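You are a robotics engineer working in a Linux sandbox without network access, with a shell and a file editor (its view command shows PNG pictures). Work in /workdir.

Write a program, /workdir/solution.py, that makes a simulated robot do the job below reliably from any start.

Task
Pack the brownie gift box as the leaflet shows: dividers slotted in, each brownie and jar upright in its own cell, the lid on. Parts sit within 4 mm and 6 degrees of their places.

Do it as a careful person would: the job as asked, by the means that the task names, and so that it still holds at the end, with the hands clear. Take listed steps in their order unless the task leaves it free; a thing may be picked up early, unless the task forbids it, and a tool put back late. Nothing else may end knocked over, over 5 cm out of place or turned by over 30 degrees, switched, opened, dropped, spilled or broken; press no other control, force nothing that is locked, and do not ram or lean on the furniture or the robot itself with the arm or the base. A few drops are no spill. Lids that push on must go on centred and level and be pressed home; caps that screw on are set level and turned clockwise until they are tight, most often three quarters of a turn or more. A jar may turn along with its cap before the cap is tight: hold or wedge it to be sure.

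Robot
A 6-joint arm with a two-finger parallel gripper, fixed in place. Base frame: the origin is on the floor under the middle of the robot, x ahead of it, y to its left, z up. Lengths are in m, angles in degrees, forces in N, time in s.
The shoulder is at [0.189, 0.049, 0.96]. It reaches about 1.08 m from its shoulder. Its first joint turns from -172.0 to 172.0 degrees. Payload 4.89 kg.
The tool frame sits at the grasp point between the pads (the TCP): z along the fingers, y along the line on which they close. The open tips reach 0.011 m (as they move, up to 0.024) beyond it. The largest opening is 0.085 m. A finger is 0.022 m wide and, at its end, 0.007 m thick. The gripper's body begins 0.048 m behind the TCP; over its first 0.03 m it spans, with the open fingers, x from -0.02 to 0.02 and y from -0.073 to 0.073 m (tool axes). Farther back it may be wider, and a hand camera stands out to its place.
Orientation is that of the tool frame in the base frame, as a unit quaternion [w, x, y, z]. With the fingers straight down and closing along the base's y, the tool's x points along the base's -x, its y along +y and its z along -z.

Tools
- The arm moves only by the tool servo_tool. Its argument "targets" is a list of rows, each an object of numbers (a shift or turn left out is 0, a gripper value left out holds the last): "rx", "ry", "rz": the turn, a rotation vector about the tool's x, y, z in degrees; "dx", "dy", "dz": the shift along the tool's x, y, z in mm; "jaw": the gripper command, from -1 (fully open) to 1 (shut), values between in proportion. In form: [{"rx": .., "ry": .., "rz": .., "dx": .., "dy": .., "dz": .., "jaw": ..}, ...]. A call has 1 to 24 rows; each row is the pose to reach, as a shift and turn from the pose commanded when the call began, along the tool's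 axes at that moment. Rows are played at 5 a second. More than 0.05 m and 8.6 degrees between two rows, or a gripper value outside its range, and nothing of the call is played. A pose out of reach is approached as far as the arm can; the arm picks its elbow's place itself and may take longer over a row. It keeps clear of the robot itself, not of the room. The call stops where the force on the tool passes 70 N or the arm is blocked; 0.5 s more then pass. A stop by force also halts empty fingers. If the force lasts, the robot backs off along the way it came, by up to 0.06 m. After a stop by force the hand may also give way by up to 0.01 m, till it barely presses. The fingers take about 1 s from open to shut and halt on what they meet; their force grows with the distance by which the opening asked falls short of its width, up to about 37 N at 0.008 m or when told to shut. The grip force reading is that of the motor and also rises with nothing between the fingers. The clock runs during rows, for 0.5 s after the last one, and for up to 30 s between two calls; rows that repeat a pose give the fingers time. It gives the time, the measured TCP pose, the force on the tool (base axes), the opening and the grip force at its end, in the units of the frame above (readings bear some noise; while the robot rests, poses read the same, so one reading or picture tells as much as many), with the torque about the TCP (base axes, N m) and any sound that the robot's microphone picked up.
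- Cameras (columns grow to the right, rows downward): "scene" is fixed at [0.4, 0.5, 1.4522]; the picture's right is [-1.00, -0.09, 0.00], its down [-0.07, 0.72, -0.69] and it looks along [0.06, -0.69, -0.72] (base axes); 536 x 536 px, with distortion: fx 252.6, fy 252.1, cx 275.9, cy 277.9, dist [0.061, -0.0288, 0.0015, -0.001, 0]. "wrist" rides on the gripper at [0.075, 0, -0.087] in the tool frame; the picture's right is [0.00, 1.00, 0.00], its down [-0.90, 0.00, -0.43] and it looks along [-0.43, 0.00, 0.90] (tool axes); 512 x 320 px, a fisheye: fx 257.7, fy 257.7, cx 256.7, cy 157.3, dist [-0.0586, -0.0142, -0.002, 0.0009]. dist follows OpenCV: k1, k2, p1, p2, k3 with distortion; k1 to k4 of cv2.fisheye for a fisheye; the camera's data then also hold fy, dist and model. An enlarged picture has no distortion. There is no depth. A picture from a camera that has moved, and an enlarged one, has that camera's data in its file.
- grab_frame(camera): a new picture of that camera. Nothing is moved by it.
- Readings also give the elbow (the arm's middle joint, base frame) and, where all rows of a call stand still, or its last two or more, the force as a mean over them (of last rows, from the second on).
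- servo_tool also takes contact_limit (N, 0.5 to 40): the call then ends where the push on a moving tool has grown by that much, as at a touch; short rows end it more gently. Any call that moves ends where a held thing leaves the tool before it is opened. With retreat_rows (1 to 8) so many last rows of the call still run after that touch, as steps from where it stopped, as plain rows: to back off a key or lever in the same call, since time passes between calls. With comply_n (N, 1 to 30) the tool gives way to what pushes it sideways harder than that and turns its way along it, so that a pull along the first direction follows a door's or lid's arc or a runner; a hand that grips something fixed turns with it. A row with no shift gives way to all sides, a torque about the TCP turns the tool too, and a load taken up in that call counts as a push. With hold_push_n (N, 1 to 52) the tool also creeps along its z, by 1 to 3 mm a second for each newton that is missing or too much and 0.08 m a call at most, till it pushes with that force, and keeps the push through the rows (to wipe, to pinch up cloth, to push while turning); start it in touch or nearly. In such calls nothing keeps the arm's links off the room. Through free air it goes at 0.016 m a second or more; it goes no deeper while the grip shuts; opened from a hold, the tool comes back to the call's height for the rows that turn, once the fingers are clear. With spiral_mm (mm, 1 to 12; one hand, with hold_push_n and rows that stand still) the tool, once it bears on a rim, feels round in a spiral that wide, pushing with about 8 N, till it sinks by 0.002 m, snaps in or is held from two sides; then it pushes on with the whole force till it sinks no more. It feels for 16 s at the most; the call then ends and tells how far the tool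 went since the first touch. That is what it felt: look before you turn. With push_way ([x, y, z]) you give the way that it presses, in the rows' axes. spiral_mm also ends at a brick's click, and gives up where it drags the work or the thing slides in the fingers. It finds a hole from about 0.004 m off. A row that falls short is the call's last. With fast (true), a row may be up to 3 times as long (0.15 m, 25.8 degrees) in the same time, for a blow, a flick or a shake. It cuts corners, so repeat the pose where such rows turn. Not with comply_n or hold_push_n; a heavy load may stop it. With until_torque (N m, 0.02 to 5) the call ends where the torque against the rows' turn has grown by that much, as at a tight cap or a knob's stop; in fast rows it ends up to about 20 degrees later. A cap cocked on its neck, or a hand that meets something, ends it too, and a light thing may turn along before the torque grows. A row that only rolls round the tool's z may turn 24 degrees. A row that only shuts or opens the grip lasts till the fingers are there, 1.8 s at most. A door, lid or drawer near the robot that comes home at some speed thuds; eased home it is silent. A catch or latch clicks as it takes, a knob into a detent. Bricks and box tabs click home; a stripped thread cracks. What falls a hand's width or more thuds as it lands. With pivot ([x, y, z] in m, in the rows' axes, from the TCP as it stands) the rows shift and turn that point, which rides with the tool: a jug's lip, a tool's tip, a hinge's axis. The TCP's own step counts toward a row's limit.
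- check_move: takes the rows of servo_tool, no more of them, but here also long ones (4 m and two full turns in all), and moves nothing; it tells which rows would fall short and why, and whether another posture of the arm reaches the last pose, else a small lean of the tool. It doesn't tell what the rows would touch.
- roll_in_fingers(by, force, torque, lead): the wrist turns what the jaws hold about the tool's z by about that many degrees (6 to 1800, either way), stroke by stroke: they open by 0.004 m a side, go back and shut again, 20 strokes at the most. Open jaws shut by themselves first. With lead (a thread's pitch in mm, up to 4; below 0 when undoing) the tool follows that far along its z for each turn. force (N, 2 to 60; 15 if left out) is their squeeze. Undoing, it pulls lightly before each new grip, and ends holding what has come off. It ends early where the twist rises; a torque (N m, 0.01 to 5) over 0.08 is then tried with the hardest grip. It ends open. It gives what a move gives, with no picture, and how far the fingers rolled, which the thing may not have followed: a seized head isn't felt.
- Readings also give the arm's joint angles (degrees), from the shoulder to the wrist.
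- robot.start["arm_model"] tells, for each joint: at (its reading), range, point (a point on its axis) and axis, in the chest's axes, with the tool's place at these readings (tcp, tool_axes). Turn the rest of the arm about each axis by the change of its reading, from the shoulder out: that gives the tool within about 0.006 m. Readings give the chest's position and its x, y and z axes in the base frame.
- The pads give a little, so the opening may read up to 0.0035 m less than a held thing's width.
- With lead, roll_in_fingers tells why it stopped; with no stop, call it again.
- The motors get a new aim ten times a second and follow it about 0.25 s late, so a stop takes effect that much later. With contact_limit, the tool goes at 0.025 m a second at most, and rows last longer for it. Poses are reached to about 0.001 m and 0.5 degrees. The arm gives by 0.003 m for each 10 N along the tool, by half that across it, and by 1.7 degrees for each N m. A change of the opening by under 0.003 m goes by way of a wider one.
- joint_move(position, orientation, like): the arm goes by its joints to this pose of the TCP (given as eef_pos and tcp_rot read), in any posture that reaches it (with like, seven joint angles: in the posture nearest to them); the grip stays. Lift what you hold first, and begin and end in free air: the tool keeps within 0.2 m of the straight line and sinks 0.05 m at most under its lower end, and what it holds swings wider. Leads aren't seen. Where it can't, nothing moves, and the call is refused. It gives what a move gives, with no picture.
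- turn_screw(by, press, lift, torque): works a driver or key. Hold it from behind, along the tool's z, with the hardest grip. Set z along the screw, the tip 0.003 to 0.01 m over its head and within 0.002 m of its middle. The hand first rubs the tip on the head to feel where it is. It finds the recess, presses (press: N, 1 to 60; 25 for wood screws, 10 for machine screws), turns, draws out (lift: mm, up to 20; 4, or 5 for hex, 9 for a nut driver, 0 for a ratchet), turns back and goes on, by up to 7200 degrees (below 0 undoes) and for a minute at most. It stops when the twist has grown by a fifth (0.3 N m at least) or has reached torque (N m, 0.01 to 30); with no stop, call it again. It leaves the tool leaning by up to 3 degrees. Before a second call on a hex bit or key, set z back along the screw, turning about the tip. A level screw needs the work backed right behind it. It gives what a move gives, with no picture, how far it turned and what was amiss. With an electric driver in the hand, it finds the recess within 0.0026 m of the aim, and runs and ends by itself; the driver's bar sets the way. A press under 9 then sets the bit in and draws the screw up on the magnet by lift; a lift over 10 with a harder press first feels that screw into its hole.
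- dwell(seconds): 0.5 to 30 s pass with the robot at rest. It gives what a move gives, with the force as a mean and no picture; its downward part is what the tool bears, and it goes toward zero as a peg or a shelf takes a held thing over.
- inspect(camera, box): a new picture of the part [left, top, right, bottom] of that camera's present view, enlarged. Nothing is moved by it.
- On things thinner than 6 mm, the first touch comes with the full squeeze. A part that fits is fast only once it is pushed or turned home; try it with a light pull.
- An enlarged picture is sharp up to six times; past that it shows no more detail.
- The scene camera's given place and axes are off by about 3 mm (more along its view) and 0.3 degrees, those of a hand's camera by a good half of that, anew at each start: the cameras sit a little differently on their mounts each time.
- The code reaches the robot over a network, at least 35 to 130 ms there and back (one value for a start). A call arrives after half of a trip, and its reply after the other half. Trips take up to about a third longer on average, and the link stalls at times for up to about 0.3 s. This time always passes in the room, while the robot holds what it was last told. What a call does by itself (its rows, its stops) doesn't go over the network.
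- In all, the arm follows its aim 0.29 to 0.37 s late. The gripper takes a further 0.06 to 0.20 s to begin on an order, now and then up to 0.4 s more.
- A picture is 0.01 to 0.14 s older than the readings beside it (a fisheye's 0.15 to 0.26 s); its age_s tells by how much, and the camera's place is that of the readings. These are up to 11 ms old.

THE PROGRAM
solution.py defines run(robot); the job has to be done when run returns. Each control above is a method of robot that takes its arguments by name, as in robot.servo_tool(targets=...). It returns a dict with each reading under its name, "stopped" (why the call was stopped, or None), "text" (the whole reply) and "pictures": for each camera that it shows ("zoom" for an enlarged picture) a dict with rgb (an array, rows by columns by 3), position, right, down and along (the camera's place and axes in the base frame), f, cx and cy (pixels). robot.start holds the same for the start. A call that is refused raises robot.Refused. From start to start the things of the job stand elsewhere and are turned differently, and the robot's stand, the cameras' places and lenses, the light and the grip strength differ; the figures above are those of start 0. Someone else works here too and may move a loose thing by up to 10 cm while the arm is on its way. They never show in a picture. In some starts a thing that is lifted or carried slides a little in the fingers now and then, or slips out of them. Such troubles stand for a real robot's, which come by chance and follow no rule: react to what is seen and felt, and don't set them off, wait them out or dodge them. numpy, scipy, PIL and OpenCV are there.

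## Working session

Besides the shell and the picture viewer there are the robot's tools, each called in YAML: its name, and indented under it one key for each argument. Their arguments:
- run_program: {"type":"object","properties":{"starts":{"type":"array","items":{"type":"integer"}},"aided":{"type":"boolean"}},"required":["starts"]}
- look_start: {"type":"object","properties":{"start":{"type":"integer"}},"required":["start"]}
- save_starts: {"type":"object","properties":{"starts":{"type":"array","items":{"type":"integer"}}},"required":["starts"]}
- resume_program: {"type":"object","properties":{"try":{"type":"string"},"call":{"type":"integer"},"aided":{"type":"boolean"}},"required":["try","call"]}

Start 0 reads:
time: 0.0
eef_pos: [0.3497, -0.3822, 1.0773]
tcp_rot: [0.0, 0.0, 1.0, 0.0]
contact_force: [0.2, 0.8, 0.3]
ft_torque: [0.02, 0.0, -0.01]
grip_width: 0.0854
finger_force: 0.1
joint angles: [-69.1, -3.6, 0.0, 103.1, 99.5, 90.0, -69.1]
elbow: [0.0586, 0.0279, 1.3843]
chest position: [0.0, -0.0, 0.9599]
chest axes: [[1.0, 0.0, 0.0], [0.0, 1.0, 0.0], [0.0, 0.0, 1.0]]
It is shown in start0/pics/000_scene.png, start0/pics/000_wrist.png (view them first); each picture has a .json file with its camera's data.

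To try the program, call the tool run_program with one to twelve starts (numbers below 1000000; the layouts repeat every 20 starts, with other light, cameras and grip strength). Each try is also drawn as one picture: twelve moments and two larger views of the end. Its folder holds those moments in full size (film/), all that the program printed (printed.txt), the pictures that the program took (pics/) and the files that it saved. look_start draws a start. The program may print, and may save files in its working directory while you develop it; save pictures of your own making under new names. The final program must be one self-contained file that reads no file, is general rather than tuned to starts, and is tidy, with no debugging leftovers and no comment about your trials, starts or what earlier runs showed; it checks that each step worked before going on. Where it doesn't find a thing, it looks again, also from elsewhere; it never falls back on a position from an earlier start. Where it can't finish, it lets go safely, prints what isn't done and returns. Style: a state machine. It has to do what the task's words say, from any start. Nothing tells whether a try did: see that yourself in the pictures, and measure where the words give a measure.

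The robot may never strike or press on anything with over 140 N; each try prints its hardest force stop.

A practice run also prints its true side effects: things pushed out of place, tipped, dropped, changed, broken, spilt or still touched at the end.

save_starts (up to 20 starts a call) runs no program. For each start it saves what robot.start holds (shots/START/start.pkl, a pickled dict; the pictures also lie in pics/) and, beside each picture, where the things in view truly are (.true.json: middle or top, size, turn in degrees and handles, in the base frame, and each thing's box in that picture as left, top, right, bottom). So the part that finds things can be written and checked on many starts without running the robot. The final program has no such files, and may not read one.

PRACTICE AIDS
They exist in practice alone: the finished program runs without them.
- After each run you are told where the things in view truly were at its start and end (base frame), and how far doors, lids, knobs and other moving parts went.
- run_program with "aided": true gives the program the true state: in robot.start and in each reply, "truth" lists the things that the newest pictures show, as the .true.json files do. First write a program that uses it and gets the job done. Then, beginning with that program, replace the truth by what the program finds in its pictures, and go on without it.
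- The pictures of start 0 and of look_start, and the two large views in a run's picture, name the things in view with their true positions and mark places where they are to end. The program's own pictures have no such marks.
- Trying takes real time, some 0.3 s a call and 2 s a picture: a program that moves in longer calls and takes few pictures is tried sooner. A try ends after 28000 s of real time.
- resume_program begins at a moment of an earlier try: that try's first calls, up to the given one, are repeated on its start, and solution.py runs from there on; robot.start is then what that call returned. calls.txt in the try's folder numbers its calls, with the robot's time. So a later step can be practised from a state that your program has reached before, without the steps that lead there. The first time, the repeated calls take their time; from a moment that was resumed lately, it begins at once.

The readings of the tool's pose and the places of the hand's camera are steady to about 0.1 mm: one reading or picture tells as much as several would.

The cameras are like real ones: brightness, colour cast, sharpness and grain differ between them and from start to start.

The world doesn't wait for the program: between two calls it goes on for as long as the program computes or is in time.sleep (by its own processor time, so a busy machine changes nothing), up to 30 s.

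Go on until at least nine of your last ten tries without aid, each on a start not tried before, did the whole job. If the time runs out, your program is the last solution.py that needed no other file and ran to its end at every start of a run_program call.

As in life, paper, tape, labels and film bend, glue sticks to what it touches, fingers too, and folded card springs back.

```bash
cd /workdir; ls -laR . | head -50; cat start0/pics/*.json; nproc; free -g; python3 --version
```

```text
.:
total 16
drwxr-xr-x  4 agent agent 4096 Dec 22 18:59 .
drwxr-xr-x 22 root  root  4096 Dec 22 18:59 ..
drwxr-xr-x  2 agent agent 4096 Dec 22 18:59 pics
drwxr-xr-x  3 agent agent 4096 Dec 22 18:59 start0

./pics:
total 8
drwxr-xr-x 2 agent agent 4096 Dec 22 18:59 .
drwxr-xr-x 4 agent agent 4096 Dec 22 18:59 ..

./start0:
total 12
drwxr-xr-x 3 agent agent 4096 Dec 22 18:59 .
drwxr-xr-x 4 agent agent 4096 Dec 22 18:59 ..
drwxr-xr-x 2 agent agent 4096 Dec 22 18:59 pics

./start0/pics:
total 620
drwxr-xr-x 2 agent agent   4096 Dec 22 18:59 .
drwxr-xr-x 3 agent agent   4096 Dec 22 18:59 ..
-rw-r--r-- 1 agent agent    270 Jan  1  1970 000_scene.json
-rw-r--r-- 1 agent agent 381490 Jan  1  1970 000_scene.png
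-rw-r--r-- 1 agent agent    275 Jan  1  1970 000_wrist.json
-rw-r--r-- 1 agent agent 230539 Jan  1  1970 000_wrist.png
{"position": [0.4, 0.5, 1.4522], "right": [-0.9956, -0.0939, 0.0], "down": [-0.0679, 0.7199, -0.6908], "along": [0.0649, -0.6877, -0.7231], "f": 252.6, "cx": 275.9, "cy": 277.9, "fy": 252.1, "dist": [0.061, -0.0288, 0.0015, -0.001, 0], "model": "radial", "age_s": 0.068}{"position": [0.2742, -0.3828, 1.1648], "right": [0.0002, 1.0, -0.0002], "down": [0.9027, -0.0001, 0.4303], "along": [0.4303, -0.0003, -0.9027], "f": 257.7, "cx": 256.7, "cy": 157.3, "fy": 257.7, "dist": [-0.0586, -0.0142, -0.002, 0.0009], "model": "fisheye", "age_s": 0.198}2
               total        used        free      shared  buff/cache   available
Mem:               3           0           3           0           0           3
Swap:              0           0           0
Python 3.13.15
```

View /workdir/start0/pics/000_scene.png

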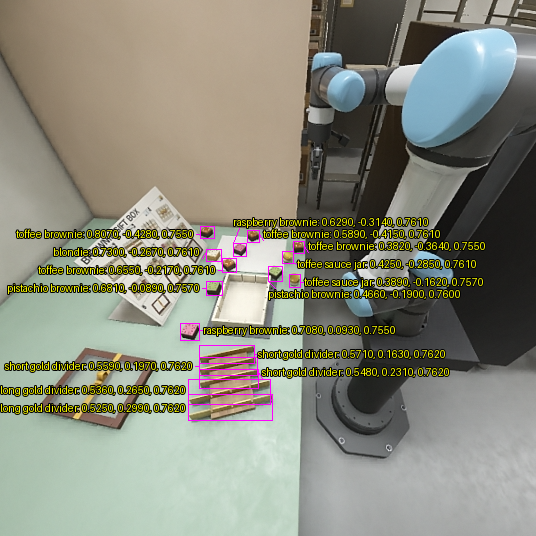

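View /workdir/start0/pics/000_wrist.png

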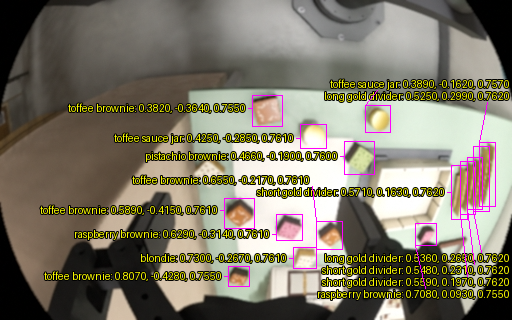

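save_starts:
  starts: [0,1,2,3,4,5,6,7,8,9,10,11,12,13,14,15,16,17,18,19]

```text
shots/0: start.pkl, pics/000_scene.true.json, pics/000_wrist.true.json
shots/1: start.pkl, pics/000_scene.true.json, pics/000_wrist.true.json
shots/2: start.pkl, pics/000_scene.true.json, pics/000_wrist.true.json
shots/3: start.pkl, pics/000_scene.true.json, pics/000_wrist.true.json
shots/4: start.pkl, pics/000_scene.true.json, pics/000_wrist.true.json
shots/5: start.pkl, pics/000_scene.true.json, pics/000_wrist.true.json
shots/6: start.pkl, pics/000_scene.true.json, pics/000_wrist.true.json
shots/7: start.pkl, pics/000_scene.true.json, pics/000_wrist.true.json
shots/8: start.pkl, pics/000_scene.true.json, pics/000_wrist.true.json
shots/9: start.pkl, pics/000_scene.true.json, pics/000_wrist.true.json
shots/10: start.pkl, pics/000_scene.true.json, pics/000_wrist.true.json
shots/11: start.pkl, pics/000_scene.true.json, pics/000_wrist.true.json
shots/12: start.pkl, pics/000_scene.true.json, pics/000_wrist.true.json
shots/13: start.pkl, pics/000_scene.true.json, pics/000_wrist.true.json
shots/14: start.pkl, pics/000_scene.true.json, pics/000_wrist.true.json
shots/15: start.pkl, pics/000_scene.true.json, pics/000_wrist.true.json
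shots/16: start.pkl, pics/000_scene.true.json, pics/000_wrist.true.json
shots/17: start.pkl, pics/000_scene.true.json, pics/000_wrist.true.json
shots/18: start.pkl, pics/000_scene.true.json, pics/000_wrist.true.json
shots/19: start.pkl, pics/000_scene.true.json, pics/000_wrist.true.json
```

```bash
cd /workdir; ls shots/0 shots/0/pics; cat shots/0/pics/000_scene.true.json; echo; python3 -c "
import pickle
d=pickle.load(open('shots/0/start.pkl','rb'))
for k,v in d.items():
    if k=='pictures':
        for c,p in v.items(): print(c,{a:(b if a!='rgb' else b.shape) for a,b in p.items()})
    else: print(k,repr(v))
"; pip list 2>/dev/null
```

```text
shots/0:
pics
start.pkl

shots/0/pics:
000_scene.json
000_scene.png
000_scene.true.json
000_wrist.json
000_wrist.png
000_wrist.true.json
{"time_s": 0.0, "things": [{"name": "long gold divider", "centre": [0.525, 0.299, 0.762], "size": [0.206, 0.003, 0.035], "yaw": 18.0, "tilt": 0, "foot_top_z": [0.745, 0.78], "box": [188, 394, 272, 420]}, {"name": "long gold divider", "centre": [0.536, 0.265, 0.762], "size": [0.206, 0.003, 0.035], "yaw": 18.0, "tilt": 0, "foot_top_z": [0.745, 0.78], "box": [188, 379, 270, 404]}, {"name": "short gold divider", "centre": [0.548, 0.231, 0.762], "size": [0.156, 0.003, 0.035], "yaw": 18.0, "tilt": 0, "foot_top_z": [0.745, 0.78], "box": [199, 369, 258, 388]}, {"name": "short gold divider", "centre": [0.559, 0.197, 0.762], "size": [0.156, 0.003, 0.035], "yaw": 18.0, "tilt": 0, "foot_top_z": [0.745, 0.78], "box": [199, 357, 257, 375]}, {"name": "short gold divider", "centre": [0.571, 0.163, 0.762], "size": [0.156, 0.003, 0.035], "yaw": 18.0, "tilt": 0, "foot_top_z": [0.745, 0.78], "box": [199, 345, 254, 363]}, {"name": "toffee sauce jar", "centre": [0.389, -0.162, 0.757], "size": [0.039, 0.039, 0.034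], "yaw": -148.0, "tilt": 0, "foot_top_z": [0.74, 0.774], "box": [289, 274, 300, 287]}, {"name": "toffee sauce jar", "centre": [0.425, -0.285, 0.761], "size": [0.039, 0.039, 0.034], "yaw": -151.0, "tilt": 15, "foot_top_z": [0.738, 0.784], "box": [282, 251, 293, 263]}, {"name": "toffee brownie", "centre": [0.655, -0.217, 0.761], "size": [0.041, 0.041, 0.03], "yaw": -133.0, "tilt": 0, "foot_top_z": [0.746, 0.776], "box": [222, 258, 236, 272]}, {"name": "toffee brownie", "centre": [0.807, -0.428, 0.755], "size": [0.041, 0.041, 0.03], "yaw": 157.0, "tilt": 0, "foot_top_z": [0.74, 0.77], "box": [200, 226, 214, 238]}, {"name": "toffee brownie", "centre": [0.382, -0.364, 0.755], "size": [0.041, 0.041, 0.03], "yaw": 13.0, "tilt": 0, "foot_top_z": [0.74, 0.77], "box": [293, 241, 304, 253]}, {"name": "toffee brownie", "centre": [0.589, -0.415, 0.761], "size": [0.041, 0.041, 0.03], "yaw": 42.0, "tilt": 0, "foot_top_z": [0.746, 0.776], "box": [247, 230, 259, 242]}, {"name": "pistachio brownie", "centre": [0.466, -0.19, 0.76], "size": [0.041, 0.041, 0.03], "yaw": -30.0, "tilt": 3, "foot_top_z": [0.744, 0.777], "box": [268, 266, 282, 281]}, {"name": "pistachio brownie", "centre": [0.681, -0.089, 0.757], "size": [0.041, 0.041, 0.03], "yaw": -4.0, "tilt": 7, "foot_top_z": [0.74, 0.775], "box": [206, 281, 222, 295]}, {"name": "raspberry brownie", "centre": [0.629, -0.314, 0.761], "size": [0.041, 0.041, 0.03], "yaw": -23.0, "tilt": 0, "foot_top_z": [0.746, 0.776], "box": [233, 243, 246, 256]}, {"name": "raspberry brownie", "centre": [0.708, 0.093, 0.755], "size": [0.041, 0.041, 0.03], "yaw": -98.0, "tilt": 0, "foot_top_z": [0.74, 0.77], "box": [180, 323, 199, 340]}, {"name": "blondie", "centre": [0.73, -0.267, 0.761], "size": [0.041, 0.041, 0.03], "yaw": -101.0, "tilt": 0, "foot_top_z": [0.746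, 0.776], "box": [206, 249, 221, 261]}]}
stopped None
text 'time: 0.0\neef_pos: [0.3497, -0.3822, 1.0773]\ntcp_rot: [0.0, 0.0, 1.0, 0.0]\ncontact_force: [0.2, 0.8, 0.3]\nft_torque: [0.02, 0.0, -0.01]\ngrip_width: 0.0854\nfinger_force: 0.1\njoint angles: [-69.1, -3.6, 0.0, 103.1, 99.5, 90.0, -69.1]\nelbow: [0.0586, 0.0279, 1.3843]\nchest position: [0.0, -0.0, 0.9599]\nchest axes: [[1.0, 0.0, 0.0], [0.0, 1.0, 0.0], [0.0, 0.0, 1.0]]'
time 0.0
eef_pos [0.3497, -0.3822, 1.0773]
tcp_rot [0.0, 0.0, 1.0, 0.0]
contact_force [0.2, 0.8, 0.3]
ft_torque [0.02, 0.0, -0.01]
grip_width 0.0854
finger_force 0.1
joint angles [-69.1, -3.6, 0.0, 103.1, 99.5, 90.0, -69.1]
elbow [0.0586, 0.0279, 1.3843]
chest position [0.0, -0.0, 0.9599]
chest axes [[1.0, 0.0, 0.0], [0.0, 1.0, 0.0], [0.0, 0.0, 1.0]]
scene {'position': array([0.4   , 0.5   , 1.4522]), 'right': array([-0.9956, -0.0939,  0.    ]), 'down': array([-0.0679,  0.7199, -0.6908]), 'along': array([ 0.0649, -0.6877, -0.7231]), 'f': 252.6, 'cx': 275.9, 'cy': 277.9, 'fy': 252.1, 'dist': array([ 0.061 , -0.0288,  0.0015, -0.001 ,  0.    ]), 'model': 'radial', 'age_s': 0.068, 'rgb': (536, 536, 3)}
wrist {'position': array([ 0.2742, -0.3828,  1.1648]), 'right': array([ 2.e-04,  1.e+00, -2.e-04]), 'down': array([ 9.027e-01, -1.000e-04,  4.303e-01]), 'along': array([ 4.303e-01, -3.000e-04, -9.027e-01]), 'f': 257.7, 'cx': 256.7, 'cy': 157.3, 'fy': 257.7, 'dist': array([-0.0586, -0.0142, -0.002 ,  0.0009]), 'model': 'fisheye', 'age_s': 0.198, 'rgb': (320, 512, 3)}
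arm_model {'at': [-69.08, -3.56, 0.0, 103.06, 99.51, 90.0, -69.08], 'range': [[-170.0, 170.0], [-95.0, 112.0], [0.0, 0.0], [2.0, 164.0], [-66.0, 273.0], [-170.0, 170.0], [-175.0, 175.0]], 'point': [[0.06, 0.0, 0.0], [0.1889, 0.0493, 0.0], [0.1889, 0.0493, 0.0], [0.0571, 0.0271, 0.4242], [0.1952, -0.334, 0.3594], [0.3138, -0.2887, 0.3594], [0.3495, -0.3821, 0.2594]], 'axis': [[0.0, 0.0, 1.0], [0.9341, 0.357, 0.0], [0.0, 0.0, 0.0], [0.9341, 0.357, 0.0], [-0.9341, -0.357, 0.0], [-0.357, 0.9341, -0.0001], [0.0001, 0.0, -1.0]], 'slides': [False, False, False, False, False, False, False], 'tcp': [0.3495, -0.3821, 0.1174], 'tool_axes': [[-1.0, 0.0, -0.0001], [0.0, 1.0, 0.0], [0.0001, 0.0, -1.0]]}
```

```bash
cd /workdir; mkdir -p v; python3 -c "
from PIL import Image
im=Image.open('shots/0/pics/000_scene.png').crop((30,160,350,460)).resize((1280,1200),Image.LANCZOS); im.save('v/a.png')
im=Image.open('shots/0/pics/000_wrist.png').resize((1280,800),Image.LANCZOS); im.save('v/b.png')
for j in range(2):
  W=Image.new('RGB',(536*4,536*3))
  for i in range(10):
    W.paste(Image.open(f'shots/{i+10*j}/pics/000_scene.png'),(536*(i%4),536*(i//4)))
  W.save(f'v/all{j}.png')
"; python3 -c "import cv2,scipy,numpy;print(cv2.__version__,scipy.__version__,numpy.__version__)"; python3 -c "import torch"; python3 -c "import sklearn"; which gcc g++
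```

```text
4.12.0 1.16.1 2.3.5Traceback (most recent call last):
  File "<string>", line 1, in <module>
    import torch
ModuleNotFoundError: No module named 'torch'
Traceback (most recent call last):
  File "<string>", line 1, in <module>
    import sklearn
ModuleNotFoundError: No module named 'sklearn'
which: no gcc in (/usr/local/sbin:/usr/local/bin:/usr/sbin:/usr/bin:/sbin:/bin)
which: no g++ in (/usr/local/sbin:/usr/local/bin:/usr/sbin:/usr/bin:/sbin:/bin)
```

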